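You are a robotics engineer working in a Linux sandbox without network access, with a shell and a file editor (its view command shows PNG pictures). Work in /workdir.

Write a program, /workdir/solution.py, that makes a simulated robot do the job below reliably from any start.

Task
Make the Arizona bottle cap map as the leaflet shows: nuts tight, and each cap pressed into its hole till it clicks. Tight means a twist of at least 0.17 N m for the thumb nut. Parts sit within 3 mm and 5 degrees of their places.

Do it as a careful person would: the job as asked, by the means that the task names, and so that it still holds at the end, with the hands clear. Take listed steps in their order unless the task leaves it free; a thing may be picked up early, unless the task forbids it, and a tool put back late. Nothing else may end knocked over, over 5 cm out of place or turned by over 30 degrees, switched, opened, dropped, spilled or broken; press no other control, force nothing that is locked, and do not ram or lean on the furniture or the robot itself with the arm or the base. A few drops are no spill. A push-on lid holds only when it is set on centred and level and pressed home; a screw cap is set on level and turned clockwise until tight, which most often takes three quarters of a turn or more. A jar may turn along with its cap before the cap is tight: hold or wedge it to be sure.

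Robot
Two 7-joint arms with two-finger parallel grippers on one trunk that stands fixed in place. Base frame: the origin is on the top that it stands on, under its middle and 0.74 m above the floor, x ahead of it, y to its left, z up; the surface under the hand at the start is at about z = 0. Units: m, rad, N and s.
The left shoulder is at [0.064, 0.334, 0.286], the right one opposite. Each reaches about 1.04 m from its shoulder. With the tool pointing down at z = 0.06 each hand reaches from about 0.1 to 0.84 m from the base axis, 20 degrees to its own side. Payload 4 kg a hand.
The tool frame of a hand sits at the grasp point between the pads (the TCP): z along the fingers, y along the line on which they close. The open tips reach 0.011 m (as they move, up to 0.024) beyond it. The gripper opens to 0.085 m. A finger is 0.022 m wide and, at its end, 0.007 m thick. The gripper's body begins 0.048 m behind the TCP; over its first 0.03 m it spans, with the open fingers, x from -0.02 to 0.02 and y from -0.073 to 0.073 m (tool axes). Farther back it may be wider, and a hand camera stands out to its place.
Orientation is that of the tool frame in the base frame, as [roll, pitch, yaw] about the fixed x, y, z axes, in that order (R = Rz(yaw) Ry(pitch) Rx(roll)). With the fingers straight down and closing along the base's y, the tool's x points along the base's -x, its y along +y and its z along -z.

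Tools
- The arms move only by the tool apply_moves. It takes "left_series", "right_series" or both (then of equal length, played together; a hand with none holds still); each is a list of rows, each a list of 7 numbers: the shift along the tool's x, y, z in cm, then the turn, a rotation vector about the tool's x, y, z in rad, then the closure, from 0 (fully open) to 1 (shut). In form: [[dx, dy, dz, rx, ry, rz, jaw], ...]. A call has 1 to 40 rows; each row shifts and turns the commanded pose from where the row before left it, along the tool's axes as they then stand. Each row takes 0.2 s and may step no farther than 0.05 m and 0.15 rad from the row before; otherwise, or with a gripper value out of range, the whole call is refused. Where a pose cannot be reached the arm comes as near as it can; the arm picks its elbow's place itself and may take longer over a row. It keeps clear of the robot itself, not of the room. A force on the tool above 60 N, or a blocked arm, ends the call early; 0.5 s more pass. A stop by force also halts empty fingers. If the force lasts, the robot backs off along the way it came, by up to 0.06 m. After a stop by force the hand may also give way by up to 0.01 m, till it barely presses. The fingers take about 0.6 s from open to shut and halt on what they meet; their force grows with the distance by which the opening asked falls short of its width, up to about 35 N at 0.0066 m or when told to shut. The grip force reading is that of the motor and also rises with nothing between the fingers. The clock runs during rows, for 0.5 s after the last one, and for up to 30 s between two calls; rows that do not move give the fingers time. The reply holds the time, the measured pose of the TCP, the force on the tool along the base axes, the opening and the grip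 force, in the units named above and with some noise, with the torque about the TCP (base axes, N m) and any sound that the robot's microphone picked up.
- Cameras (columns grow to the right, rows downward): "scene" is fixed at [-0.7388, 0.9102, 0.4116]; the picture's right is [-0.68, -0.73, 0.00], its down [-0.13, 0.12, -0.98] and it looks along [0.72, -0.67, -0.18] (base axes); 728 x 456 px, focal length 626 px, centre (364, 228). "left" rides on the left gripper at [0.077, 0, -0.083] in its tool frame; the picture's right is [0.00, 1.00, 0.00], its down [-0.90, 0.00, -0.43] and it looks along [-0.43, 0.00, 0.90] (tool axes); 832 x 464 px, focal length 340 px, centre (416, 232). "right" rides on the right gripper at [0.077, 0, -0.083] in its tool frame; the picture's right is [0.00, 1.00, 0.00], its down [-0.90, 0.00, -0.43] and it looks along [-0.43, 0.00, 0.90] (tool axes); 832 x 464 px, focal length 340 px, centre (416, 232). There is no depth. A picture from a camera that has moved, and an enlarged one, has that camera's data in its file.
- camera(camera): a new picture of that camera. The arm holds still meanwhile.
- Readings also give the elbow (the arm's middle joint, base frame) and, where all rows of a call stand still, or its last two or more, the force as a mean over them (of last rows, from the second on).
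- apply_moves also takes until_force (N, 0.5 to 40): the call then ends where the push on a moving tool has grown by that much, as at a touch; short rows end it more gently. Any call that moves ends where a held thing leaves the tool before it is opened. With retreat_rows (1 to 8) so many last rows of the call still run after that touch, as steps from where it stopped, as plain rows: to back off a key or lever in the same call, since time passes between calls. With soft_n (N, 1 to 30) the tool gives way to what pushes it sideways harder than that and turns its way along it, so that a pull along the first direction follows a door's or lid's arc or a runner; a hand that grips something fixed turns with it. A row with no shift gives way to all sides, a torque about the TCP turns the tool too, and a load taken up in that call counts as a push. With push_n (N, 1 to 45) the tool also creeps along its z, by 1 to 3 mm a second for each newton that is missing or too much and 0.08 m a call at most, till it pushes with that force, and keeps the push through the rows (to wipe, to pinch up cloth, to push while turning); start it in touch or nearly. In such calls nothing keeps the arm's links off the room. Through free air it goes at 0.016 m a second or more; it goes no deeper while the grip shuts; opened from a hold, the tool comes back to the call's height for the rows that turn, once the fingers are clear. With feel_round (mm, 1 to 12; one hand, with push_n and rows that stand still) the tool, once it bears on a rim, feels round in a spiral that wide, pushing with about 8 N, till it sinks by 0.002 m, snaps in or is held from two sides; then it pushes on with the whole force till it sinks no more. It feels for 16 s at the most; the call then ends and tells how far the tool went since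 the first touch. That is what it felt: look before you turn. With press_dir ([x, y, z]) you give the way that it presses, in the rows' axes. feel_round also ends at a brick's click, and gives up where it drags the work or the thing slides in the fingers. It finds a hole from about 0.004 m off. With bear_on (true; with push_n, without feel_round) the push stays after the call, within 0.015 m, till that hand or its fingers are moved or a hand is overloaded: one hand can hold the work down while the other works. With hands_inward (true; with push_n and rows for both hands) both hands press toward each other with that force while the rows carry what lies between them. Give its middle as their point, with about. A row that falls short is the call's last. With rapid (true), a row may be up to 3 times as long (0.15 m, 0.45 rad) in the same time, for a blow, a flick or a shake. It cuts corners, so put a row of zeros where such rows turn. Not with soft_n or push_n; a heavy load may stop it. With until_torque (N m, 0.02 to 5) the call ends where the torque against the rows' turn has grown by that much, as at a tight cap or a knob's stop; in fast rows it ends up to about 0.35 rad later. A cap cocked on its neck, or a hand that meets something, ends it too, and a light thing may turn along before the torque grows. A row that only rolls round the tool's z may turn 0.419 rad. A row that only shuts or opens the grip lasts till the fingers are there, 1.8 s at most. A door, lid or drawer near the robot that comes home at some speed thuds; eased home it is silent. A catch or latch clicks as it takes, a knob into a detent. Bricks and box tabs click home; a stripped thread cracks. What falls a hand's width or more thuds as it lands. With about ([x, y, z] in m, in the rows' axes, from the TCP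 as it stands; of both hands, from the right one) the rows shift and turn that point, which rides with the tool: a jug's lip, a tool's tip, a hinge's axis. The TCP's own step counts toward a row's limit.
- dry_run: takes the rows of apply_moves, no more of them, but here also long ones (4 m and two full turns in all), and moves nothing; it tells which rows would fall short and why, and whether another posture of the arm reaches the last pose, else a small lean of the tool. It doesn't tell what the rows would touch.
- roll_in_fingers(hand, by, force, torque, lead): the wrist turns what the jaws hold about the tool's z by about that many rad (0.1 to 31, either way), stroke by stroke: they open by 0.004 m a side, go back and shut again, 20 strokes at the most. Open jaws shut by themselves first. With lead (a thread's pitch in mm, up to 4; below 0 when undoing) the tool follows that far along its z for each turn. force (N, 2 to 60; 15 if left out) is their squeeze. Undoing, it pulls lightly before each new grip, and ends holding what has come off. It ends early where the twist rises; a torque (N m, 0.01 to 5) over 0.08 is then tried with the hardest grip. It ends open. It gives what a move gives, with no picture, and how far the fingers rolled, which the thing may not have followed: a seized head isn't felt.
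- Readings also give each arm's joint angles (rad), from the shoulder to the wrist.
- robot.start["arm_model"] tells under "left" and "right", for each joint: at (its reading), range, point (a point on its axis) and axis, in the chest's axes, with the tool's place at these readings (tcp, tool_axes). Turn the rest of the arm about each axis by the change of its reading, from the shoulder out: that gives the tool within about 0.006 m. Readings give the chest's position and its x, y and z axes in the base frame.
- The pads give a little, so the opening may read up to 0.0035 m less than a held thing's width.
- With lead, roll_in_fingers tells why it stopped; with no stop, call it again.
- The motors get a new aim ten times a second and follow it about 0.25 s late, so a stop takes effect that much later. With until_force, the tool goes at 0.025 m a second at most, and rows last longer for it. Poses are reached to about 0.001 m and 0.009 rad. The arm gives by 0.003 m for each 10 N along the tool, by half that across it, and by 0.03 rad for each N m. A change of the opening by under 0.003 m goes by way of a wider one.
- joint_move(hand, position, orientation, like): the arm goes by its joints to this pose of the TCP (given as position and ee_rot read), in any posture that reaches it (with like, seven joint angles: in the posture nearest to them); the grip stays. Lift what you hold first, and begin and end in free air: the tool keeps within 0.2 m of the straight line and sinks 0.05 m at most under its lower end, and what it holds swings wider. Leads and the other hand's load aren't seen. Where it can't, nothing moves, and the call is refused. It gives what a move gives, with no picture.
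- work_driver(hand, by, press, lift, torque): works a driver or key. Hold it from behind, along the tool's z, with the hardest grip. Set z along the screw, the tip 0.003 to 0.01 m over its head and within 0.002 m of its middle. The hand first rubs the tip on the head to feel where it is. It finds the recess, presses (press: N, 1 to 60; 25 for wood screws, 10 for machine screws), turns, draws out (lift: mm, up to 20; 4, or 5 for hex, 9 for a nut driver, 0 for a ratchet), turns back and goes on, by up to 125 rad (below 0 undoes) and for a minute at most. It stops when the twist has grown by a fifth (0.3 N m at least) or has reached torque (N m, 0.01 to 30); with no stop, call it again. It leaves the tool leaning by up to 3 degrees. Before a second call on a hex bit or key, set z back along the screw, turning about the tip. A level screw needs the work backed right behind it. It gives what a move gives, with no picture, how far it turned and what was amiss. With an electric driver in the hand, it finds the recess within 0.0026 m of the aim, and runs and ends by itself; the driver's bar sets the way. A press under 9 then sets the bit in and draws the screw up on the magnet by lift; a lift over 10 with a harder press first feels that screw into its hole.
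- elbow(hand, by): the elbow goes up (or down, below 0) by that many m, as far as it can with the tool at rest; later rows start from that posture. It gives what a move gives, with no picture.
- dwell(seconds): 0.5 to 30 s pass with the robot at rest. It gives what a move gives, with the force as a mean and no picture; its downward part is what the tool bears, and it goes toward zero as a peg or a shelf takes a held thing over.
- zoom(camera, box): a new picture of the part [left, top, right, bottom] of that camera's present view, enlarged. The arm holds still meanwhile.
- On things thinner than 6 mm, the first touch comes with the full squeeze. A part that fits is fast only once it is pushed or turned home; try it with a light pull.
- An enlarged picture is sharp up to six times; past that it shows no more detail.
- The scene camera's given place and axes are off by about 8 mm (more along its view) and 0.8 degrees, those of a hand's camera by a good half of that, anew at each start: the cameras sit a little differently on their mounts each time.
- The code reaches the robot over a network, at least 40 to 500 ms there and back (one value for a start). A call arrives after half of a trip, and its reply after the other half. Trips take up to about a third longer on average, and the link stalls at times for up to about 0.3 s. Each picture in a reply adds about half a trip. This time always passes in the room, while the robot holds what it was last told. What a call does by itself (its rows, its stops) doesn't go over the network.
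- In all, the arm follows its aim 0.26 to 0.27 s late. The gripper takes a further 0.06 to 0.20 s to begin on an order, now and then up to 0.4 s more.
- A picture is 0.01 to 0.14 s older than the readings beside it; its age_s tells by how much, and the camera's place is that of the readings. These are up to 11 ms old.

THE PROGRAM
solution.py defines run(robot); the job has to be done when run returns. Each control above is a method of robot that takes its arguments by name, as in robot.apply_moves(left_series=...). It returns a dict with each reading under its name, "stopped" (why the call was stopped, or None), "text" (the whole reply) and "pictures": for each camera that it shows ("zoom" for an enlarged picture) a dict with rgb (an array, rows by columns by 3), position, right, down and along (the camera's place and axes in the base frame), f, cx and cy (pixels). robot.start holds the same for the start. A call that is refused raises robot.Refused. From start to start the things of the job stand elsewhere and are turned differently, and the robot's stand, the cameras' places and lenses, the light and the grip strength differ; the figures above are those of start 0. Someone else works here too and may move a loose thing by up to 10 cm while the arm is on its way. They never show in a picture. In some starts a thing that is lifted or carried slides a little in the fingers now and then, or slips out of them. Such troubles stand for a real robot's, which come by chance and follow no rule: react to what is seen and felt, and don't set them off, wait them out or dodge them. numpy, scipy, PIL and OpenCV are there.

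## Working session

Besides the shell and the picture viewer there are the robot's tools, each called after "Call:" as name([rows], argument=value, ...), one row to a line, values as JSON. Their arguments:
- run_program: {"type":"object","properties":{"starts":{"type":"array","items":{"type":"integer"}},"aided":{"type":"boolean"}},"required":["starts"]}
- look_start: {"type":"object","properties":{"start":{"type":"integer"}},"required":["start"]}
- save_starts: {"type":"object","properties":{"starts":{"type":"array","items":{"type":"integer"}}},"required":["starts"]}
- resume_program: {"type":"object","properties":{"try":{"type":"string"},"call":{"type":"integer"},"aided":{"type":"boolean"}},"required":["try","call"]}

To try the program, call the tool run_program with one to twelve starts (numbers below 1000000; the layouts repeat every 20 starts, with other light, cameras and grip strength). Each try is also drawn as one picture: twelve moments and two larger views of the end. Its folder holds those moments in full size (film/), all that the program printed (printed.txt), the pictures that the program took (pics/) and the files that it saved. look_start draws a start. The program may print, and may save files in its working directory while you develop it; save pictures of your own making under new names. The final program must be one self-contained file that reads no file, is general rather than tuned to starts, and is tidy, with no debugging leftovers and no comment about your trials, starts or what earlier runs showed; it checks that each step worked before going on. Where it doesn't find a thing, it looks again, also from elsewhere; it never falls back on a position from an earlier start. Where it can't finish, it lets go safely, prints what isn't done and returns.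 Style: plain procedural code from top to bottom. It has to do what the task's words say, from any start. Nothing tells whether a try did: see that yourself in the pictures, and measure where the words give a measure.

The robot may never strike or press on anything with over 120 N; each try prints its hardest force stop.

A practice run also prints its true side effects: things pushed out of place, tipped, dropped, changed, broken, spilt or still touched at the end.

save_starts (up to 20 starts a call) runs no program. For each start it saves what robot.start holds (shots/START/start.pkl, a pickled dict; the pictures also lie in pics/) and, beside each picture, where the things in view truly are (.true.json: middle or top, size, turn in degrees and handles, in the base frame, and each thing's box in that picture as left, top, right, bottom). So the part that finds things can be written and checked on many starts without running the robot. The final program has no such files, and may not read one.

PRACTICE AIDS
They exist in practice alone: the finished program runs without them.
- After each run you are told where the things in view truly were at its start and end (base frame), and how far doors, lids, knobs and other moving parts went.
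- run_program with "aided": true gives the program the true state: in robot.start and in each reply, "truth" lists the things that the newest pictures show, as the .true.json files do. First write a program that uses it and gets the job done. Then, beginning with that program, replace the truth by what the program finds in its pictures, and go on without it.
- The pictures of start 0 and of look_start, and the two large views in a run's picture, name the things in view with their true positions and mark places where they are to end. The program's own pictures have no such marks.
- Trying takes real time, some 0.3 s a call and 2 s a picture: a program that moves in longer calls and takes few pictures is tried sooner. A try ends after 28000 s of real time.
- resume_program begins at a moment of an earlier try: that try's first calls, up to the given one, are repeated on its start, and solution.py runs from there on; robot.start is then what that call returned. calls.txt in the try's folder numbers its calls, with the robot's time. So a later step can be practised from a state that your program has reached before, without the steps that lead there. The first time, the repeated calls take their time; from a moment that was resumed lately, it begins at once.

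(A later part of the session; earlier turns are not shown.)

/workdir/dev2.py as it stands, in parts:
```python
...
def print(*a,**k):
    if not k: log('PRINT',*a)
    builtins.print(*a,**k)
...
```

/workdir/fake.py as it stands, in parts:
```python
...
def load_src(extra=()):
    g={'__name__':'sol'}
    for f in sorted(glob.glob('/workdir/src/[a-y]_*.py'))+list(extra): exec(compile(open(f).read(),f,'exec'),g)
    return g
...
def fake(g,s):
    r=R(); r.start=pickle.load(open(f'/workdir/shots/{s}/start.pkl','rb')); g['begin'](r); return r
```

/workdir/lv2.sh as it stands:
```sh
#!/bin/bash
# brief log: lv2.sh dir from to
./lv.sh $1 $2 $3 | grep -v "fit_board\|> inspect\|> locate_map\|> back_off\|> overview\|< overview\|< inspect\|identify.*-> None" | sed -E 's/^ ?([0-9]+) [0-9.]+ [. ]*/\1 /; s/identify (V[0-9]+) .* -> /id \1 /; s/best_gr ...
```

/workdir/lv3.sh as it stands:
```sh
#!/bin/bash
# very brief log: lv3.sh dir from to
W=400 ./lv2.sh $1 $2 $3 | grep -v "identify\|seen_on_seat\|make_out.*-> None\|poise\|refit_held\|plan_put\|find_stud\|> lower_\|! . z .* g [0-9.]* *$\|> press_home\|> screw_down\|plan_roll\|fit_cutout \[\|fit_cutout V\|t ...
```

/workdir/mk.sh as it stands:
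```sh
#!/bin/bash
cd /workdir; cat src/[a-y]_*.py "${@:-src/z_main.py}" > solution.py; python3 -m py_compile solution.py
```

```bash
cd /workdir && sed -i "s/        m=re.search(r'seen_on_seat V(\\\\d+) (\\\\w+) (\\\\d+)',l);n=/        if 'seen_on_seat' not in l: return\n&/" t33.py && grep -n "not in l" t33.py; ./mk.sh src/z_main.py dev2.py && cp -r src old/src_042; (nice -n 19 timeout 2400 python3 t33.py seat,inspect '041_start*' > t33.out 2>&1 &)
```

```text
18:        if 'seen_on_seat' not in l: return
```

Call:
run_program(starts=[30,1110,1210,2032,2036,33,34,35,37,38,39,49], aided=false)

```text
start 30: the program ran to its end; ended at 1683 s after 1091 calls; force stops 0; side effects: none; picture: runs/046_start30/film.png
truly, at the start (base frame, m): map plaque middle [0.322, 0.131, 0.024], turned -85.0 degrees; plywood state cutout middle [0.284, 0.416, 0.041], turned -90.0 degrees; spacer middle [0.034, -0.237, 0.006], turned 63.0 degrees; spacer middle [0.596, -0.245, 0.006], turned 137.0 degrees; spacer middle [0.579, -0.153, 0.006], turned -141.0 degrees; thumb nut middle [0.245, -0.314, 0.018], turned 40.0 degrees; thumb nut middle [0.484, -0.145, 0.008], turned 167.0 degrees; thumb nut middle [0.475, -0.399, 0.008], turned 149.0 degrees; yellow bottle cap middle [0.429, -0.143, 0.021], turned 0.0 degrees; yellow bottle cap middle [0.365, -0.329, 0.021], turned 0.0 degrees; red bottle cap middle [0.429, -0.081, 0.021], turned 0.0 degrees; yellow bottle cap middle [0.429, -0.205, 0.021], turned 0.0 degrees; red bottle cap middle [0.301, -0.205, 0.021], turned 0.0 degrees; red bottle cap middle [0.365, -0.205, 0.021], turned 0.0 degrees; white bottle cap middle [0.301, -0.081, 0.021], turned 0.0 degrees; red bottle cap middle [0.365, -0.267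, 0.021], turned 0.0 degrees
truly, at the end (base frame, m): map plaque middle [0.323, 0.131, 0.024], turned -85.0 degrees; plywood state cutout middle [0.328, 0.133, 0.035], turned -85.0 degrees; thumb nut middle [0.436, 0.058, 0.045], turned 62.0 degrees; thumb nut middle [0.424, 0.197, 0.045], turned 11.0 degrees; thumb nut middle [0.234, 0.103, 0.045], turned 96.0 degrees; yellow bottle cap middle [0.428, 0.101, 0.039], turned 29.0 degrees; yellow bottle cap middle [0.424, 0.154, 0.039], turned 105.0 degrees; red bottle cap middle [0.389, 0.07, 0.039], turned 18.0 degrees; yellow bottle cap middle [0.385, 0.124, 0.039], turned 14.0 degrees; red bottle cap middle [0.381, 0.177, 0.039], turned 3.0 degrees; red bottle cap middle [0.343, 0.067, 0.039], turned 44.0 degrees; white bottle cap middle [0.338, 0.12, 0.039], turned 31.0 degrees; red bottle cap middle [0.334, 0.173, 0.039], turned 94.0 degrees; blue bottle cap middle [0.293, 0.116, 0.039], turned -27.0 degrees; blue bottle cap middle [0.289, 0.169, 0.039], turned 19.0 degrees; blue bottle cap middle [0.25, 0.15, 0.039], turned 105.0 degrees
spacer 3: the spacer slipped out of the right hand
spacer 3: the spacer does not go onto its stud
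The map is finished.

start 1110: the program ran to its end; ended at 12 s after 8 calls; force stops 0; side effects: none; picture: runs/046_start1110/film.png
truly, at the start (base frame, m): map plaque middle [0.322, 0.131, 0.024], turned -85.0 degrees; plywood state cutout middle [0.284, 0.416, 0.041], turned -90.0 degrees; spacer middle [0.596, -0.245, 0.006], turned 137.0 degrees; spacer middle [0.579, -0.153, 0.006], turned -141.0 degrees; thumb nut middle [0.484, -0.145, 0.008], turned 167.0 degrees; thumb nut middle [0.475, -0.399, 0.008], turned 149.0 degrees; yellow bottle cap middle [0.429, -0.143, 0.021], turned 0.0 degrees; yellow bottle cap middle [0.365, -0.329, 0.021], turned 0.0 degrees; red bottle cap middle [0.429, -0.081, 0.021], turned 0.0 degrees; yellow bottle cap middle [0.429, -0.205, 0.021], turned 0.0 degrees; red bottle cap middle [0.301, -0.205, 0.021], turned 0.0 degrees; red bottle cap middle [0.365, -0.205, 0.021], turned 0.0 degrees; white bottle cap middle [0.301, -0.081, 0.021], turned 0.0 degrees; red bottle cap middle [0.365, -0.267, 0.021], turned 0.0 degrees; blue bottle cap middle [0.365, -0.143, 0.021], turned 0.0 degrees; blue bottle cap middle [0.429, -0.329, 0.021], turned 0.0 degrees
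truly, at the end (base frame, m): map plaque middle [0.322, 0.131, 0.024], turned -85.0 degrees; plywood state cutout middle [0.284, 0.416, 0.041], turned -90.0 degrees; spacer middle [0.596, -0.245, 0.006], turned 137.0 degrees; spacer middle [0.579, -0.153, 0.006], turned -141.0 degrees; thumb nut middle [0.484, -0.145, 0.008], turned 167.0 degrees; thumb nut middle [0.475, -0.399, 0.008], turned 149.0 degrees; yellow bottle cap middle [0.429, -0.143, 0.021], turned 0.0 degrees; yellow bottle cap middle [0.365, -0.329, 0.021], turned 0.0 degrees; red bottle cap middle [0.429, -0.081, 0.021], turned 0.0 degrees; yellow bottle cap middle [0.429, -0.205, 0.021], turned 0.0 degrees; red bottle cap middle [0.301, -0.205, 0.021], turned 0.0 degrees; red bottle cap middle [0.365, -0.205, 0.021], turned 0.0 degrees; white bottle cap middle [0.301, -0.081, 0.021], turned 0.0 degrees; red bottle cap middle [0.365, -0.267, 0.021], turned 0.0 degrees; blue bottle cap middle [0.365, -0.143, 0.021], turned 0.0 degrees; blue bottle cap middle [0.429, -0.329, 0.021], turned 0.0 degrees
survey: no free way for the right arm
survey: no free way for the right arm
survey: no free way for the right arm
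Stopped: survey went wrong too often
withdrawing: no free way for the right arm
withdrawing: no free way for the right arm
withdrawing: no free way for the right arm
Stopped: withdrawing went wrong too often
Not done: spacer 1, spacer 2, spacer 3, cutout 1, nut 1, nut 2, nut 3, yellow 1, yellow 2, red 3, yellow 4, red 5, red 6, white 7, red 8, blue 9, blue 10, blue 11, blue 12, blue 13

start 1210: the program ran to its end; ended at 1433 s after 808 calls; force stops 0; side effects: none; picture: runs/046_start1210/film.png
truly, at the start (base frame, m): map plaque middle [0.322, 0.131, 0.024], turned -85.0 degrees; plywood state cutout middle [0.284, 0.416, 0.041], turned -90.0 degrees; spacer middle [0.596, -0.245, 0.006], turned 137.0 degrees; spacer middle [0.579, -0.153, 0.006], turned -141.0 degrees; thumb nut middle [0.245, -0.314, 0.018], turned 40.0 degrees; thumb nut middle [0.484, -0.145, 0.008], turned 167.0 degrees; thumb nut middle [0.475, -0.399, 0.008], turned 149.0 degrees; yellow bottle cap middle [0.429, -0.143, 0.021], turned 0.0 degrees; yellow bottle cap middle [0.365, -0.329, 0.021], turned 0.0 degrees; red bottle cap middle [0.429, -0.081, 0.021], turned 0.0 degrees; yellow bottle cap middle [0.429, -0.205, 0.021], turned 0.0 degrees; red bottle cap middle [0.301, -0.205, 0.021], turned 0.0 degrees; red bottle cap middle [0.365, -0.205, 0.021], turned 0.0 degrees; white bottle cap middle [0.301, -0.081, 0.021], turned 0.0 degrees; red bottle cap middle [0.365, -0.267, 0.021], turned 0.0 degrees; blue bottle cap middle [0.365, -0.143, 0.021], turned 0.0 degrees
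truly, at the end (base frame, m): map plaque middle [0.321, 0.131, 0.024], turned -86.0 degrees; plywood state cutout middle [0.327, 0.133, 0.035], turned -85.0 degrees; thumb nut middle [0.433, 0.058, 0.045], turned 64.0 degrees; thumb nut middle [0.423, 0.196, 0.045], turned -138.0 degrees; thumb nut middle [0.232, 0.103, 0.045], turned 7.0 degrees; yellow bottle cap middle [0.427, 0.101, 0.039], turned 1.0 degrees; yellow bottle cap middle [0.423, 0.154, 0.039], turned -6.0 degrees; red bottle cap middle [0.341, 0.067, 0.039], turned 7.0 degrees; yellow bottle cap middle [0.384, 0.124, 0.039], turned 21.0 degrees; red bottle cap middle [0.38, 0.177, 0.039], turned 5.0 degrees; red bottle cap middle [0.388, 0.071, 0.039], turned -1.0 degrees; white bottle cap middle [0.337, 0.12, 0.039], turned -15.0 degrees; red bottle cap middle [0.333, 0.174, 0.039], turned 5.0 degrees; blue bottle cap middle [0.292, 0.117, 0.039], turned -30.0 degrees; blue bottle cap middle [0.288, 0.17, 0.039], turned 13.0 degrees; blue bottle cap middle [0.249, 0.151, 0.039], turned 71.0 degrees
The map is finished.

start 2032: the program ran to its end; ended at 1882 s after 848 calls; force stops 0; side effects: none; picture: runs/046_start2032/film.png
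truly, at the start (base frame, m): map plaque middle [0.315, 0.001, 0.024], turned -96.0 degrees; plywood state cutout middle [0.287, 0.309, 0.041], turned -101.0 degrees; spacer middle [0.408, -0.535, 0.006], turned -34.0 degrees; spacer middle [0.274, -0.501, 0.006], turned 157.0 degrees; spacer middle [0.159, -0.33, 0.006], turned -145.0 degrees; thumb nut middle [0.515, -0.308, 0.008], turned -172.0 degrees; thumb nut middle [0.138, -0.252, 0.008], turned 126.0 degrees; thumb nut middle [0.192, -0.326, 0.012], turned -88.0 degrees; yellow bottle cap middle [0.429, -0.243, 0.021], turned 0.0 degrees; yellow bottle cap middle [0.365, -0.429, 0.021], turned 0.0 degrees; red bottle cap middle [0.429, -0.181, 0.021], turned 0.0 degrees; yellow bottle cap middle [0.429, -0.305, 0.021], turned 0.0 degrees; red bottle cap middle [0.301, -0.305, 0.021], turned 0.0 degrees; red bottle cap middle [0.365, -0.305, 0.021], turned 0.0 degrees; white bottle cap middle [0.301, -0.181, 0.021], turned 0.0 degrees; red bottle cap middle [0.365, -0.367, 0.021], turned 0.0 degrees
truly, at the end (base frame, m): map plaque middle [0.317, 0.0, 0.024], turned -96.0 degrees; plywood state cutout middle [0.322, 0.001, 0.035], turned -96.0 degrees; thumb nut middle [0.414, -0.092, 0.045], turned 159.0 degrees; thumb nut middle [0.065, -0.283, 0.008], turned 114.0 degrees; thumb nut middle [0.224, -0.012, 0.045], turned -14.0 degrees; yellow bottle cap middle [0.429, -0.243, 0.021], turned 0.0 degrees; yellow bottle cap middle [0.365, -0.429, 0.021], turned 0.0 degrees; red bottle cap middle [0.429, -0.181, 0.021], turned 0.0 degrees; yellow bottle cap middle [0.429, -0.305, 0.021], turned 0.0 degrees; red bottle cap middle [0.301, -0.305, 0.021], turned 0.0 degrees; red bottle cap middle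 [0.365, -0.305, 0.021], turned 0.0 degrees; white bottle cap middle [0.301, -0.181, 0.021], turned 0.0 degrees; red bottle cap middle [0.365, -0.367, 0.021], turned 0.0 degrees; blue bottle cap middle [0.365, -0.243, 0.021], turned 0.0 degrees; blue bottle cap middle [0.429, -0.429, 0.021], turned 0.0 degrees; blue bottle cap middle [0.429, -0.367, 0.021], turned 0.0 degrees
Stopped: no nut part is to be seen
Not done: nut 1, yellow 1, yellow 2, red 3, yellow 4, red 5, red 6, white 7, red 8, blue 9, blue 10, blue 11, blue 12, blue 13

start 2036: the program ran to its end; ended at 1730 s after 917 calls; force stops 0; side effects: none; picture: runs/046_start2036/film.png
truly, at the start (base frame, m): map plaque middle [0.383, 0.15, 0.024], turned -90.0 degrees; plywood state cutout middle [0.362, 0.421, 0.041], turned -85.0 degrees; spacer middle [0.607, -0.293, 0.006], turned 126.0 degrees; spacer middle [0.215, -0.274, 0.006], turned -58.0 degrees; spacer middle [0.331, -0.299, 0.016], turned 92.0 degrees; thumb nut middle [0.232, -0.174, 0.008], turned 163.0 degrees; thumb nut middle [0.577, -0.169, 0.008], turned 91.0 degrees; thumb nut middle [0.192, -0.087, 0.008], turned -123.0 degrees; yellow bottle cap middle [0.479, -0.093, 0.021], turned 0.0 degrees; yellow bottle cap middle [0.415, -0.279, 0.021], turned 0.0 degrees; red bottle cap middle [0.479, -0.031, 0.021], turned 0.0 degrees; yellow bottle cap middle [0.479, -0.155, 0.021], turned 0.0 degrees; red bottle cap middle [0.351, -0.155, 0.021], turned 0.0 degrees; red bottle cap middle [0.415, -0.155, 0.021], turned 0.0 degrees; white bottle cap middle [0.351, -0.031, 0.021], turned 0.0 degrees; red bottle cap middle [0.415, -0.217, 0.021], turned 0.0 degrees
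truly, at the end (base frame, m): map plaque middle [0.384, 0.151, 0.024], turned -90.0 degrees; plywood state cutout middle [0.389, 0.152, 0.035], turned -91.0 degrees; spacer middle [0.49, 0.208, 0.026], turned -163.0 degrees; thumb nut middle [0.489, 0.068, 0.045], turned -139.0 degrees; thumb nut middle [0.49, 0.207, 0.045], turned -70.0 degrees; thumb nut middle [0.293, 0.13, 0.045], turned -169.0 degrees; yellow bottle cap middle [0.485, 0.11, 0.039], turned 2.0 degrees; yellow bottle cap middle [0.486, 0.163, 0.039], turned -10.0 degrees; red bottle cap middle [0.444, 0.084, 0.039], turned -1.0 degrees; yellow bottle cap middle [0.444, 0.137, 0.039], turned 2.0 degrees; red bottle cap middle [0.398, 0.191, 0.039], turned -29.0 degrees; red bottle cap middle [0.397, 0.085, 0.039], turned 0.0 degrees; white bottle cap middle [0.397, 0.138, 0.039], turned 39.0 degrees; red bottle cap middle [0.445, 0.191, 0.039], turned -14.0 degrees; blue bottle cap middle [0.352, 0.085, 0.039], turned 32.0 degrees; blue bottle cap middle [0.313, 0.177, 0.039], turned 30.0 degrees
The map is finished.

start 33: the program ran to its end; ended at 2053 s after 1070 calls; force stops 0; side effects: none; picture: runs/046_start33/film.png
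truly, at the start (base frame, m): map plaque middle [0.333, 0.1, 0.024], turned -90.0 degrees; plywood state cutout middle [0.325, 0.357, 0.041], turned -94.0 degrees; spacer middle [0.222, -0.083, 0.016], turned 50.0 degrees; spacer middle [0.068, -0.19, 0.006], turned -32.0 degrees; spacer middle [0.533, -0.172, 0.006], turned 25.0 degrees; thumb nut middle [0.167, 0.044, 0.008], turned 85.0 degrees; thumb nut middle [0.147, -0.038, 0.008], turned 156.0 degrees; thumb nut middle [0.44, -0.404, 0.008], turned 169.0 degrees; yellow bottle cap middle [0.429, -0.143, 0.021], turned 0.0 degrees; yellow bottle cap middle [0.365, -0.329, 0.021], turned 0.0 degrees; red bottle cap middle [0.429, -0.081, 0.021], turned 0.0 degrees; yellow bottle cap middle [0.429, -0.205, 0.021], turned 0.0 degrees; red bottle cap middle [0.301, -0.205, 0.021], turned 0.0 degrees; red bottle cap middle [0.365, -0.205, 0.021], turned 0.0 degrees; white bottle cap middle [0.301, -0.081, 0.021], turned 0.0 degrees; red bottle cap middle [0.365, -0.267, 0.021], turned 0.0 degrees
truly, at the end (base frame, m): map plaque middle [0.333, 0.1, 0.024], turned -90.0 degrees; plywood state cutout middle [0.339, 0.101, 0.035], turned -90.0 degrees; thumb nut middle [0.439, 0.157, 0.045], turned -148.0 degrees; thumb nut middle [0.439, 0.018, 0.045], turned -107.0 degrees; thumb nut middle [0.242, 0.079, 0.045], turned -65.0 degrees; yellow bottle cap middle [0.435, 0.061, 0.039], turned -17.0 degrees; yellow bottle cap middle [0.436, 0.114, 0.039], turned -4.0 degrees; red bottle cap middle [0.394, 0.034, 0.04], turned 5.0 degrees; yellow bottle cap middle [0.395, 0.087, 0.039], turned 26.0 degrees; red bottle cap middle [0.395, 0.141, 0.039], turned 78.0 degrees; red bottle cap middle [0.347, 0.034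, 0.039], turned 49.0 degrees; white bottle cap middle [0.348, 0.088, 0.039], turned 28.0 degrees; red bottle cap middle [0.348, 0.141, 0.039], turned 30.0 degrees; blue bottle cap middle [0.303, 0.088, 0.039], turned -27.0 degrees; blue bottle cap middle [0.303, 0.141, 0.039], turned 1.0 degrees; blue bottle cap middle [0.263, 0.126, 0.039], turned -4.0 degrees
cutout 1: the cutout does not go onto the studs
cutout 1: the fingers do not go into the cutout's holes
The map is finished.

start 34: the program ran to its end; ended at 1400 s after 921 calls; force stops 0; side effects: none; picture: runs/046_start34/film.png
truly, at the start (base frame, m): map plaque middle [0.359, 0.06, 0.024], turned -84.0 degrees; plywood state cutout middle [0.346, 0.339, 0.041], turned -89.0 degrees; spacer middle [0.393, -0.493, 0.006], turned -8.0 degrees; spacer middle [0.137, -0.052, 0.006], turned 65.0 degrees; spacer middle [0.549, -0.215, 0.006], turned 86.0 degrees; thumb nut middle [0.23, -0.111, 0.008], turned 100.0 degrees; thumb nut middle [0.198, -0.34, 0.008], turned 113.0 degrees; thumb nut middle [0.473, -0.437, 0.008], turned -76.0 degrees; yellow bottle cap middle [0.479, -0.193, 0.021], turned 0.0 degrees; yellow bottle cap middle [0.415, -0.379, 0.021], turned 0.0 degrees; red bottle cap middle [0.479, -0.131, 0.021], turned 0.0 degrees; yellow bottle cap middle [0.479, -0.255, 0.021], turned 0.0 degrees; red bottle cap middle [0.351, -0.255, 0.021], turned 0.0 degrees; red bottle cap middle [0.415, -0.255, 0.021], turned 0.0 degrees; white bottle cap middle [0.351, -0.131, 0.021], turned 0.0 degrees; red bottle cap middle [0.415, -0.317, 0.021], turned 0.0 degrees
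truly, at the end (base frame, m): map plaque middle [0.358, 0.061, 0.024], turned -84.0 degrees; plywood state cutout middle [0.363, 0.062, 0.035], turned -84.0 degrees; thumb nut middle [0.472, -0.008, 0.045], turned -150.0 degrees; thumb nut middle [0.457, 0.13, 0.045], turned -83.0 degrees; thumb nut middle [0.27, 0.031, 0.045], turned 28.0 degrees; yellow bottle cap middle [0.464, 0.033, 0.039], turned -33.0 degrees; yellow bottle cap middle [0.458, 0.086, 0.039], turned 30.0 degrees; red bottle cap middle [0.38, -0.004, 0.04], turned 16.0 degrees; yellow bottle cap middle [0.42, 0.055, 0.039], turned 58.0 degrees; red bottle cap middle [0.426, 0.002, 0.039], turned 38.0 degrees; red bottle cap middle [0.368, 0.103, 0.039], turned 53.0 degrees; white bottle cap middle [0.374, 0.05, 0.039], turned 0.0 degrees; red bottle cap middle [0.415, 0.108, 0.039], turned 43.0 degrees; blue bottle cap middle [0.285, 0.078, 0.039], turned 15.0 degrees; blue bottle cap middle [0.329, 0.045, 0.039], turned 13.0 degrees; blue bottle cap middle [0.335, -0.008, 0.039], turned -7.0 degrees
The map is finished.

start 35: the program ran to its end; ended at 1683 s after 963 calls; force stops 0; side effects: none; picture: runs/046_start35/film.png
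truly, at the start (base frame, m): map plaque middle [0.368, 0.014, 0.024], turned -93.0 degrees; plywood state cutout middle [0.377, 0.27, 0.041], turned -91.0 degrees; spacer middle [0.165, -0.382, 0.006], turned -95.0 degrees; spacer middle [0.497, -0.513, 0.006], turned -8.0 degrees; thumb nut middle [0.199, -0.244, 0.008], turned -66.0 degrees; thumb nut middle [0.532, -0.341, 0.008], turned 42.0 degrees; thumb nut middle [0.544, -0.427, 0.008], turned -17.0 degrees; yellow bottle cap middle [0.479, -0.243, 0.021], turned 0.0 degrees; yellow bottle cap middle [0.415, -0.429, 0.021], turned 0.0 degrees; red bottle cap middle [0.479, -0.181, 0.021], turned 0.0 degrees; yellow bottle cap middle [0.479, -0.305, 0.021], turned 0.0 degrees; red bottle cap middle [0.351, -0.305, 0.021], turned 0.0 degrees; red bottle cap middle [0.415, -0.305, 0.021], turned 0.0 degrees; white bottle cap middle [0.351, -0.181, 0.021], turned 0.0 degrees; red bottle cap middle [0.415, -0.367, 0.021], turned 0.0 degrees; blue bottle cap middle [0.415, -0.243, 0.021], turned 0.0 degrees
truly, at the end (base frame, m): map plaque middle [0.37, 0.015, 0.024], turned -93.0 degrees; plywood state cutout middle [0.374, 0.016, 0.035], turned -93.0 degrees; thumb nut middle [0.471, -0.073, 0.045], turned -5.0 degrees; thumb nut middle [0.479, 0.066, 0.045], turned -124.0 degrees; thumb nut middle [0.277, -0.001, 0.045], turned 144.0 degrees; yellow bottle cap middle [0.468, -0.03, 0.039], turned 4.0 degrees; yellow bottle cap middle [0.471, 0.023, 0.039], turned 0.0 degrees; red bottle cap middle [0.426, -0.054, 0.039], turned -4.0 degrees; yellow bottle cap middle [0.429, -0.001, 0.039], turned 41.0 degrees; red bottle cap middle [0.385, 0.055, 0.039], turned 18.0 degrees; red bottle cap middle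 [0.379, -0.052, 0.039], turned -5.0 degrees; white bottle cap middle [0.382, 0.002, 0.039], turned 44.0 degrees; red bottle cap middle [0.432, 0.053, 0.039], turned 65.0 degrees; blue bottle cap middle [0.299, 0.044, 0.039], turned 35.0 degrees; blue bottle cap middle [0.337, 0.004, 0.039], turned 122.0 degrees; blue bottle cap middle [0.334, -0.049, 0.039], turned 1.0 degrees
red 5: something lies in the cap's way
The map is finished.

start 37: the program ran to its end; ended at 2409 s after 1313 calls; force stops 0; side effects: none; picture: runs/046_start37/film.png
truly, at the start (base frame, m): map plaque middle [0.35, 0.073, 0.024], turned 98.0 degrees; plywood state cutout middle [0.383, 0.333, 0.041], turned -90.0 degrees; spacer middle [0.267, -0.195, 0.016], turned -149.0 degrees; spacer middle [0.195, -0.13, 0.006], turned -71.0 degrees; spacer middle [0.243, -0.366, 0.008], turned 92.0 degrees; thumb nut middle [0.245, -0.272, 0.008], turned 118.0 degrees; thumb nut middle [0.36, -0.473, 0.008], turned -45.0 degrees; thumb nut middle [0.272, -0.125, 0.018], turned 33.0 degrees; yellow bottle cap middle [0.479, -0.193, 0.021], turned 0.0 degrees; yellow bottle cap middle [0.415, -0.379, 0.021], turned 0.0 degrees; red bottle cap middle [0.479, -0.131, 0.021], turned 0.0 degrees; yellow bottle cap middle [0.479, -0.255, 0.021], turned 0.0 degrees; red bottle cap middle [0.351, -0.255, 0.021], turned 0.0 degrees; red bottle cap middle [0.415, -0.255, 0.021], turned 0.0 degrees; white bottle cap middle [0.351, -0.131, 0.021], turned 0.0 degrees; red bottle cap middle [0.415, -0.317, 0.021], turned 0.0 degrees
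truly, at the end (base frame, m): map plaque middle [0.349, 0.071, 0.024], turned 97.0 degrees; plywood state cutout middle [0.344, 0.07, 0.035], turned 97.0 degrees; thumb nut middle [0.436, 0.104, 0.045], turned -29.0 degrees; thumb nut middle [0.233, 0.138, 0.045], turned 19.0 degrees; thumb nut middle [0.251, 0.001, 0.045], turned -118.0 degrees; yellow bottle cap middle [0.249, 0.044, 0.039], turned -1.0 degrees; yellow bottle cap middle [0.243, 0.097, 0.039], turned -44.0 degrees; red bottle cap middle [0.294, 0.023, 0.039], turned 21.0 degrees; yellow bottle cap middle [0.287, 0.076, 0.039], turned -26.0 degrees; red bottle cap middle [0.28, 0.129, 0.039], turned 73.0 degrees; red bottle cap middle [0.34, 0.029, 0.039], turned 52.0 degrees; white bottle cap middle [0.333, 0.082, 0.039], turned 43.0 degrees; red bottle cap middle [0.326, 0.135, 0.039], turned -46.0 degrees; blue bottle cap middle [0.371, 0.141, 0.039], turned 60.0 degrees; blue bottle cap middle [0.378, 0.088, 0.039], turned 111.0 degrees; blue bottle cap middle [0.422, 0.056, 0.039], turned 57.0 degrees
spacer 2: the spacer does not go onto its stud
cutout 1: the cutout slipped out of the left hand
yellow 2: the yellow slipped out of the right hand
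red 5: the red slipped out of the right hand
blue 12: the cap does not go home in its hole
The map is finished.

start 38: the program ran to its end; ended at 1626 s after 934 calls; force stops 0; side effects: none; picture: runs/046_start38/film.png
truly, at the start (base frame, m): map plaque middle [0.354, 0.111, 0.024], turned 97.0 degrees; plywood state cutout middle [0.375, 0.384, 0.041], turned -97.0 degrees; spacer middle [0.492, -0.399, 0.006], turned -147.0 degrees; spacer middle [0.605, -0.223, 0.006], turned 122.0 degrees; spacer middle [0.123, -0.016, 0.006], turned -5.0 degrees; thumb nut middle [0.538, -0.27, 0.008], turned -137.0 degrees; thumb nut middle [0.37, -0.368, 0.008], turned 113.0 degrees; thumb nut middle [0.3, -0.399, 0.008], turned 67.0 degrees; yellow bottle cap middle [0.479, -0.143, 0.021], turned 0.0 degrees; yellow bottle cap middle [0.415, -0.329, 0.021], turned 0.0 degrees; red bottle cap middle [0.479, -0.081, 0.021], turned 0.0 degrees; yellow bottle cap middle [0.479, -0.205, 0.021], turned 0.0 degrees; red bottle cap middle [0.351, -0.205, 0.021], turned 0.0 degrees; red bottle cap middle [0.415, -0.205, 0.021], turned 0.0 degrees; white bottle cap middle [0.351, -0.081, 0.021], turned 0.0 degrees; red bottle cap middle [0.415, -0.267, 0.021], turned 0.0 degrees
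truly, at the end (base frame, m): map plaque middle [0.351, 0.112, 0.024], turned 98.0 degrees; plywood state cutout middle [0.347, 0.11, 0.035], turned 98.0 degrees; thumb nut middle [0.235, 0.178, 0.045], turned 2.0 degrees; thumb nut middle [0.254, 0.041, 0.045], turned 176.0 degrees; thumb nut middle [0.439, 0.145, 0.045], turned -137.0 degrees; yellow bottle cap middle [0.253, 0.084, 0.039], turned -7.0 degrees; yellow bottle cap middle [0.245, 0.137, 0.039], turned 95.0 degrees; red bottle cap middle [0.297, 0.063, 0.039], turned 59.0 degrees; yellow bottle cap middle [0.29, 0.116, 0.039], turned 15.0 degrees; red bottle cap middle [0.329, 0.175, 0.039], turned 73.0 degrees; red bottle cap middle [0.344, 0.069, 0.039], turned 5.0 degrees; white bottle cap middle [0.336, 0.122, 0.039], turned 45.0 degrees; red bottle cap middle [0.282, 0.169, 0.039], turned 81.0 degrees; blue bottle cap middle [0.426, 0.097, 0.039], turned 38.0 degrees; blue bottle cap middle [0.373, 0.182, 0.039], turned 14.0 degrees; blue bottle cap middle [0.381, 0.129, 0.039], turned 90.0 degrees
nut 1: the nut slipped out of the right hand
The map is finished.

start 39: the program ran to its end; ended at 1552 s after 855 calls; force stops 0; side effects: none; picture: runs/046_start39/film.png
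truly, at the start (base frame, m): map plaque middle [0.311, 0.125, 0.024], turned -86.0 degrees; plywood state cutout middle [0.333, 0.383, 0.041], turned -90.0 degrees; spacer middle [0.24, -0.381, 0.006], turned -58.0 degrees; spacer middle [0.164, -0.085, 0.006], turned -113.0 degrees; spacer middle [0.129, -0.274, 0.006], turned -16.0 degrees; thumb nut middle [0.39, -0.387, 0.008], turned -138.0 degrees; thumb nut middle [0.506, -0.175, 0.008], turned 130.0 degrees; thumb nut middle [0.454, -0.375, 0.008], turned -15.0 degrees; yellow bottle cap middle [0.429, -0.143, 0.021], turned 0.0 degrees; yellow bottle cap middle [0.365, -0.329, 0.021], turned 0.0 degrees; red bottle cap middle [0.429, -0.081, 0.021], turned 0.0 degrees; yellow bottle cap middle [0.429, -0.205, 0.021], turned 0.0 degrees; red bottle cap middle [0.301, -0.205, 0.021], turned 0.0 degrees; red bottle cap middle [0.365, -0.205, 0.021], turned 0.0 degrees; white bottle cap middle [0.301, -0.081, 0.021], turned 0.0 degrees; red bottle cap middle [0.365, -0.267, 0.021], turned 0.0 degrees
truly, at the end (base frame, m): map plaque middle [0.31, 0.127, 0.024], turned -86.0 degrees; plywood state cutout middle [0.315, 0.129, 0.035], turned -86.0 degrees; thumb nut middle [0.411, 0.191, 0.045], turned -98.0 degrees; thumb nut middle [0.421, 0.053, 0.045], turned -102.0 degrees; thumb nut middle [0.22, 0.099, 0.045], turned -126.0 degrees; yellow bottle cap middle [0.415, 0.096, 0.039], turned -1.0 degrees; yellow bottle cap middle [0.411, 0.149, 0.039], turned -6.0 degrees; red bottle cap middle [0.329, 0.063, 0.039], turned 0.0 degrees; yellow bottle cap middle [0.372, 0.119, 0.039], turned 15.0 degrees; red bottle cap middle [0.368, 0.173, 0.039], turned 73.0 degrees; red bottle cap middle [0.376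, 0.066, 0.039], turned -2.0 degrees; white bottle cap middle [0.325, 0.116, 0.039], turned 46.0 degrees; red bottle cap middle [0.321, 0.169, 0.039], turned 14.0 degrees; blue bottle cap middle [0.28, 0.113, 0.039], turned 45.0 degrees; blue bottle cap middle [0.276, 0.166, 0.039], turned 15.0 degrees; blue bottle cap middle [0.238, 0.147, 0.039], turned 50.0 degrees
The map is finished.

start 49: the program ran to its end; ended at 1739 s after 1110 calls; force stops 0; side effects: none; picture: runs/046_start49/film.png
truly, at the start (base frame, m): map plaque middle [0.283, 0.05, 0.024], turned -90.0 degrees; plywood state cutout middle [0.251, 0.304, 0.041], turned -85.0 degrees; spacer middle [0.089, -0.132, 0.006], turned -178.0 degrees; spacer middle [0.329, -0.48, 0.006], turned 51.0 degrees; spacer middle [0.173, -0.314, 0.016], turned 30.0 degrees; thumb nut middle [0.186, -0.361, 0.018], turned 67.0 degrees; thumb nut middle [0.118, -0.175, 0.008], turned 58.0 degrees; thumb nut middle [0.113, -0.039, 0.008], turned -178.0 degrees; yellow bottle cap middle [0.379, -0.193, 0.021], turned 0.0 degrees; yellow bottle cap middle [0.315, -0.379, 0.021], turned 0.0 degrees; red bottle cap middle [0.379, -0.131, 0.021], turned 0.0 degrees; yellow bottle cap middle [0.379, -0.255, 0.021], turned 0.0 degrees; red bottle cap middle [0.251, -0.255, 0.021], turned 0.0 degrees; red bottle cap middle [0.315, -0.255, 0.021], turned 0.0 degrees; white bottle cap middle [0.251, -0.131, 0.021], turned 0.0 degrees; red bottle cap middle [0.315, -0.317, 0.021], turned 0.0 degrees
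truly, at the end (base frame, m): map plaque middle [0.283, 0.051, 0.024], turned -91.0 degrees; plywood state cutout middle [0.287, 0.051, 0.035], turned -91.0 degrees; thumb nut middle [0.387, -0.033, 0.045], turned -148.0 degrees; thumb nut middle [0.389, 0.106, 0.045], turned -175.0 degrees; thumb nut middle [0.191, 0.031, 0.045], turned -21.0 degrees; yellow bottle cap middle [0.383, 0.01, 0.039], turned 43.0 degrees; yellow bottle cap middle [0.384, 0.063, 0.039], turned -3.0 degrees; red bottle cap middle [0.342, -0.017, 0.039], turned 35.0 degrees; yellow bottle cap middle [0.343, 0.037, 0.039], turned 70.0 degrees; red bottle cap middle [0.295, -0.016, 0.039], turned 57.0 degrees; red bottle cap middle [0.343, 0.09, 0.039], turned -28.0 degrees; white bottle cap middle [0.296, 0.038, 0.039], turned 7.0 degrees; red bottle cap middle [0.296, 0.091, 0.039], turned 103.0 degrees; blue bottle cap middle [0.251, 0.038, 0.039], turned 64.0 degrees; blue bottle cap middle [0.211, 0.076, 0.039], turned 0.0 degrees; blue bottle cap middle [0.251, 0.092, 0.039], turned 58.0 degrees
nut 2: the nut slipped out of the left hand
The map is finished.
```

```bash
cd /workdir; cat t33.out | cut -c1-170 | tail -20; cat runs/046_start1110/moves.txt | cut -c1-200; cat > /tmp/a.py <<'E'
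from t33 import *; import t33; g=t33.g=load_src()
r=fake(g,1110); W=g['world']; print(W['bases'],{h:(r.start[h+'_position'],r.start[h+'_joint angles']) for h in g['HANDS']})
E
./py /tmp/a.py; W=100 ./lv3.sh 046_start2032 30 1800 | cut -c1-1500
```

```text
seat 041_start28 910 old None new blue[0.2472 0.1101 0.0411] 0.58 T []
inspect 041_start30 283 old white[0.1812 0.2285 0.0356][0.99 0.15 0.06] 0.20 new None T []
inspect 041_start30 955 old white[ 0.4311 -0.1437  0.0131][-0. -0. -1.] 0.27 new None T []
inspect 041_start30 959 old white[ 0.4748 -0.0416  0.015 ][0.86 0.01 0.51] 0.24 new None T []
inspect 041_start30 1009 old white[0.2965 0.0604 0.039 ][ 0.1  -0.06 -0.99] 0.40 new None T []
inspect 041_start30 1077 old white[0.296  0.0607 0.039 ][-0. -0. -1.] 0.31 new None T []
inspect 041_start30 1102 old white[0.294  0.0579 0.0445][ 0.24 -0.01 -0.97] 0.34 new None T []
inspect 041_start30 1235 old None new white[0.2958 0.0787 0.0411][-0. -0. -1.] 0.29 T []
inspect 041_start30 1251 old white[0.2965 0.0765 0.044 ][-0.13  0.15 -0.98] 0.33 new None T []
inspect 041_start30 1385 old white[0.2958 0.0783 0.039 ][-0. -0. -1.] 0.45 new None T []
inspect 041_start30 1390 old white[0.294  0.0778 0.039 ][-0. -0. -1.] 0.31 new None T []
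inspect 041_start30 1455 old white[0.2927 0.0777 0.0431][-0.07  0.09 -0.99] 0.48 new None T []
inspect 041_start30 1522 old white[0.2424 0.0766 0.0411][-0. -0. -1.] 0.33 new None T []
inspect 041_start30 1552 old white[0.2434 0.0735 0.039 ][-0. -0. -1.] 0.34 new None T []
inspect 041_start30 1576 old white[0.2403 0.0797 0.0481][ 0.29 -0.56 -0.78] 0.35 new None T []
inspect 041_start30 1614 old white[0.2457 0.0707 0.0437][-0.12  0.14 -0.98] 0.34 new None T []
inspect 041_start30 1639 old white[0.245  0.0727 0.039 ][-0. -0. -1.] 0.32 new None T []
inspect 041_start30 1708 old white[0.2478 0.0694 0.0424][-0. -0. -1.] 0.40 new None T []
inspect 041_start30 1731 old white[0.2471 0.0701 0.0411][-0. -0. -1.] 0.35 new None T []
{'seat': (161, 167), 'inspect': (380, 399)}
1 1.0 a r 2 p [0.4198, -0.2708, 0.3514] F [0.1, 0.2, 0.7] M [0.05, -0.02, 0.0] w 0.0851 g 0.1 j [-0.82, 0.43, -1.44, 1.56, 0.43, 1.53, 2.51]  
2 2.5 a l 4 p [0.4204, 0.0664, 0.3503] F [-0.1, 0.2, -0.6] M [0.0, 0.0, -0.01] w 0.0853 g 0.0 j [0.35, 0.35, -0.43, 1.32, 0.14, 1.5, 2.38]  
3 4.0 a r 1 p [0.4193, -0.2713, 0.3511] F [0.0, -0.1, -0.1] M [0.02, 0.0, 0.02] w 0.0851 g 0.0 j [-0.82, 0.43, -1.44, 1.56, 0.43, 1.53, 2.51]  
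4 4.8 a l 1 p [0.4207, 0.0666, 0.3499] F [0.0, 0.2, -0.3] M [-0.01, 0.0, -0.01] w 0.0853 g 0.0 j [0.35, 0.35, -0.43, 1.32, 0.14, 1.5, 2.38]  
5 6.4 a r 1 p [0.4193, -0.2712, 0.3512] F [0.8, -0.3, 0.4] M [-0.02, -0.02, 0.0] w 0.0851 g 0.1 j [-0.82, 0.43, -1.44, 1.56, 0.43, 1.53, 2.51]  
6 7.2 a l 1 p [0.4196, 0.0661, 0.3495] F [0.0, -0.2, 0.0] M [-0.02, -0.01, 0.01] w 0.0853 g 0.0 j [0.35, 0.35, -0.43, 1.32, 0.14, 1.5, 2.38]  
7 10.0 j l 2 p [0.331, 0.2421, 0.4909] F [-0.4, 0.4, 0.6] M [-0.04, -0.02, 0.01] w 0.0853 g 0.0 j [0.11, -0.18, -0.26, 1.44, 0.08, 1.68, 2.39]  
8 12.0 j l 2 p [0.1998, 0.3649, 0.5679] F [0.1, -0.6, -0.2] M [-0.01, 0.01, -0.02] w 0.0853 g 0.0 j [-0.24, -0.6, 0.0, 1.45, 0.01, 1.8, 2.37]  
{'right': array([ 0.06, -0.33]), 'left': array([0.06, 0.33])} {'right': ([0.4714, -0.2712, 0.3402], [-0.644, 0.545, -1.326, 1.435, 0.527, 1.562, 2.492]), 'left': ([0.4549, 0.0662, 0.2648], [0.333, 0.463, -0.394, 1.435, 0.18, 1.279, 2.4])}
32 fit_mount left L6 -> True {'right': array([-.006, -.002, -.001, .000, -.002, -.005]), 'left': arr|32 list_caps L12 -> None Counter({'blue': 5, 'red': 4, 'yellow': 3, 'white': 1})|34 see nut([.515 -.308 .007] .62)|37 see nut([.137 -.251 .007] .72)|38 see spacer([.158 -.329 .006] .52)|43 see nut([.192 -.325 .011][-.99 -.01 .1] .28)|46 see spacer([.273 -.500 .006] .55)|50 see spacer([.408 -.535 .006] .47)
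58 > fit_spacer spacer 1|58 grip right .53 lean 0 side)
79 > fit_spacer spacer 2|79 grip right 1.05 lean 0 side)
110 > fit_spacer spacer 0|110 grip left .96 lean -15 side)
135 > fit_cutout_on_studs cutout 0|135 > locate_cutout|143 plan_cutout -> right 1.00 lean 0)|143 > take_cutout right 1.00 lean 0)|159 lower_cutout [.320 .001 -1.674] .038 .025 -> .000
162 > fit_nut nut 1|162 grip right .05 lean 0 side)|249 touch 3 -> .052
250 > fit_nut nut 2|250 grip left 3.35 lean -15 I side)|260 pick False|260 grip left 4.56 lean -15 I side)|337 grip left 6.04 lean -8 I side)|351 down left 4.06 lean -36 tilt 57)|361 see nut([.149 -.200 .012][-.85 .51 .09] .60)|435 grip left 3.54 lean -15 I side)|451 down left 2.90 lean 44 tilt 27)|459 see nut([.143 -.175 .007] .61)|532 grip left .35 lean 0 side)|617 touch 3 -> .052
618 > fit_nut nut 0|846 PRINT Stopped: no nut part is to be seen|848 PRINT Not done: nut 1, yellow 1, yellow 2, red 3, yellow 4, red 5, red 6, white 7, red 8, blue 9|848 END real 3255 cpu 394|
```

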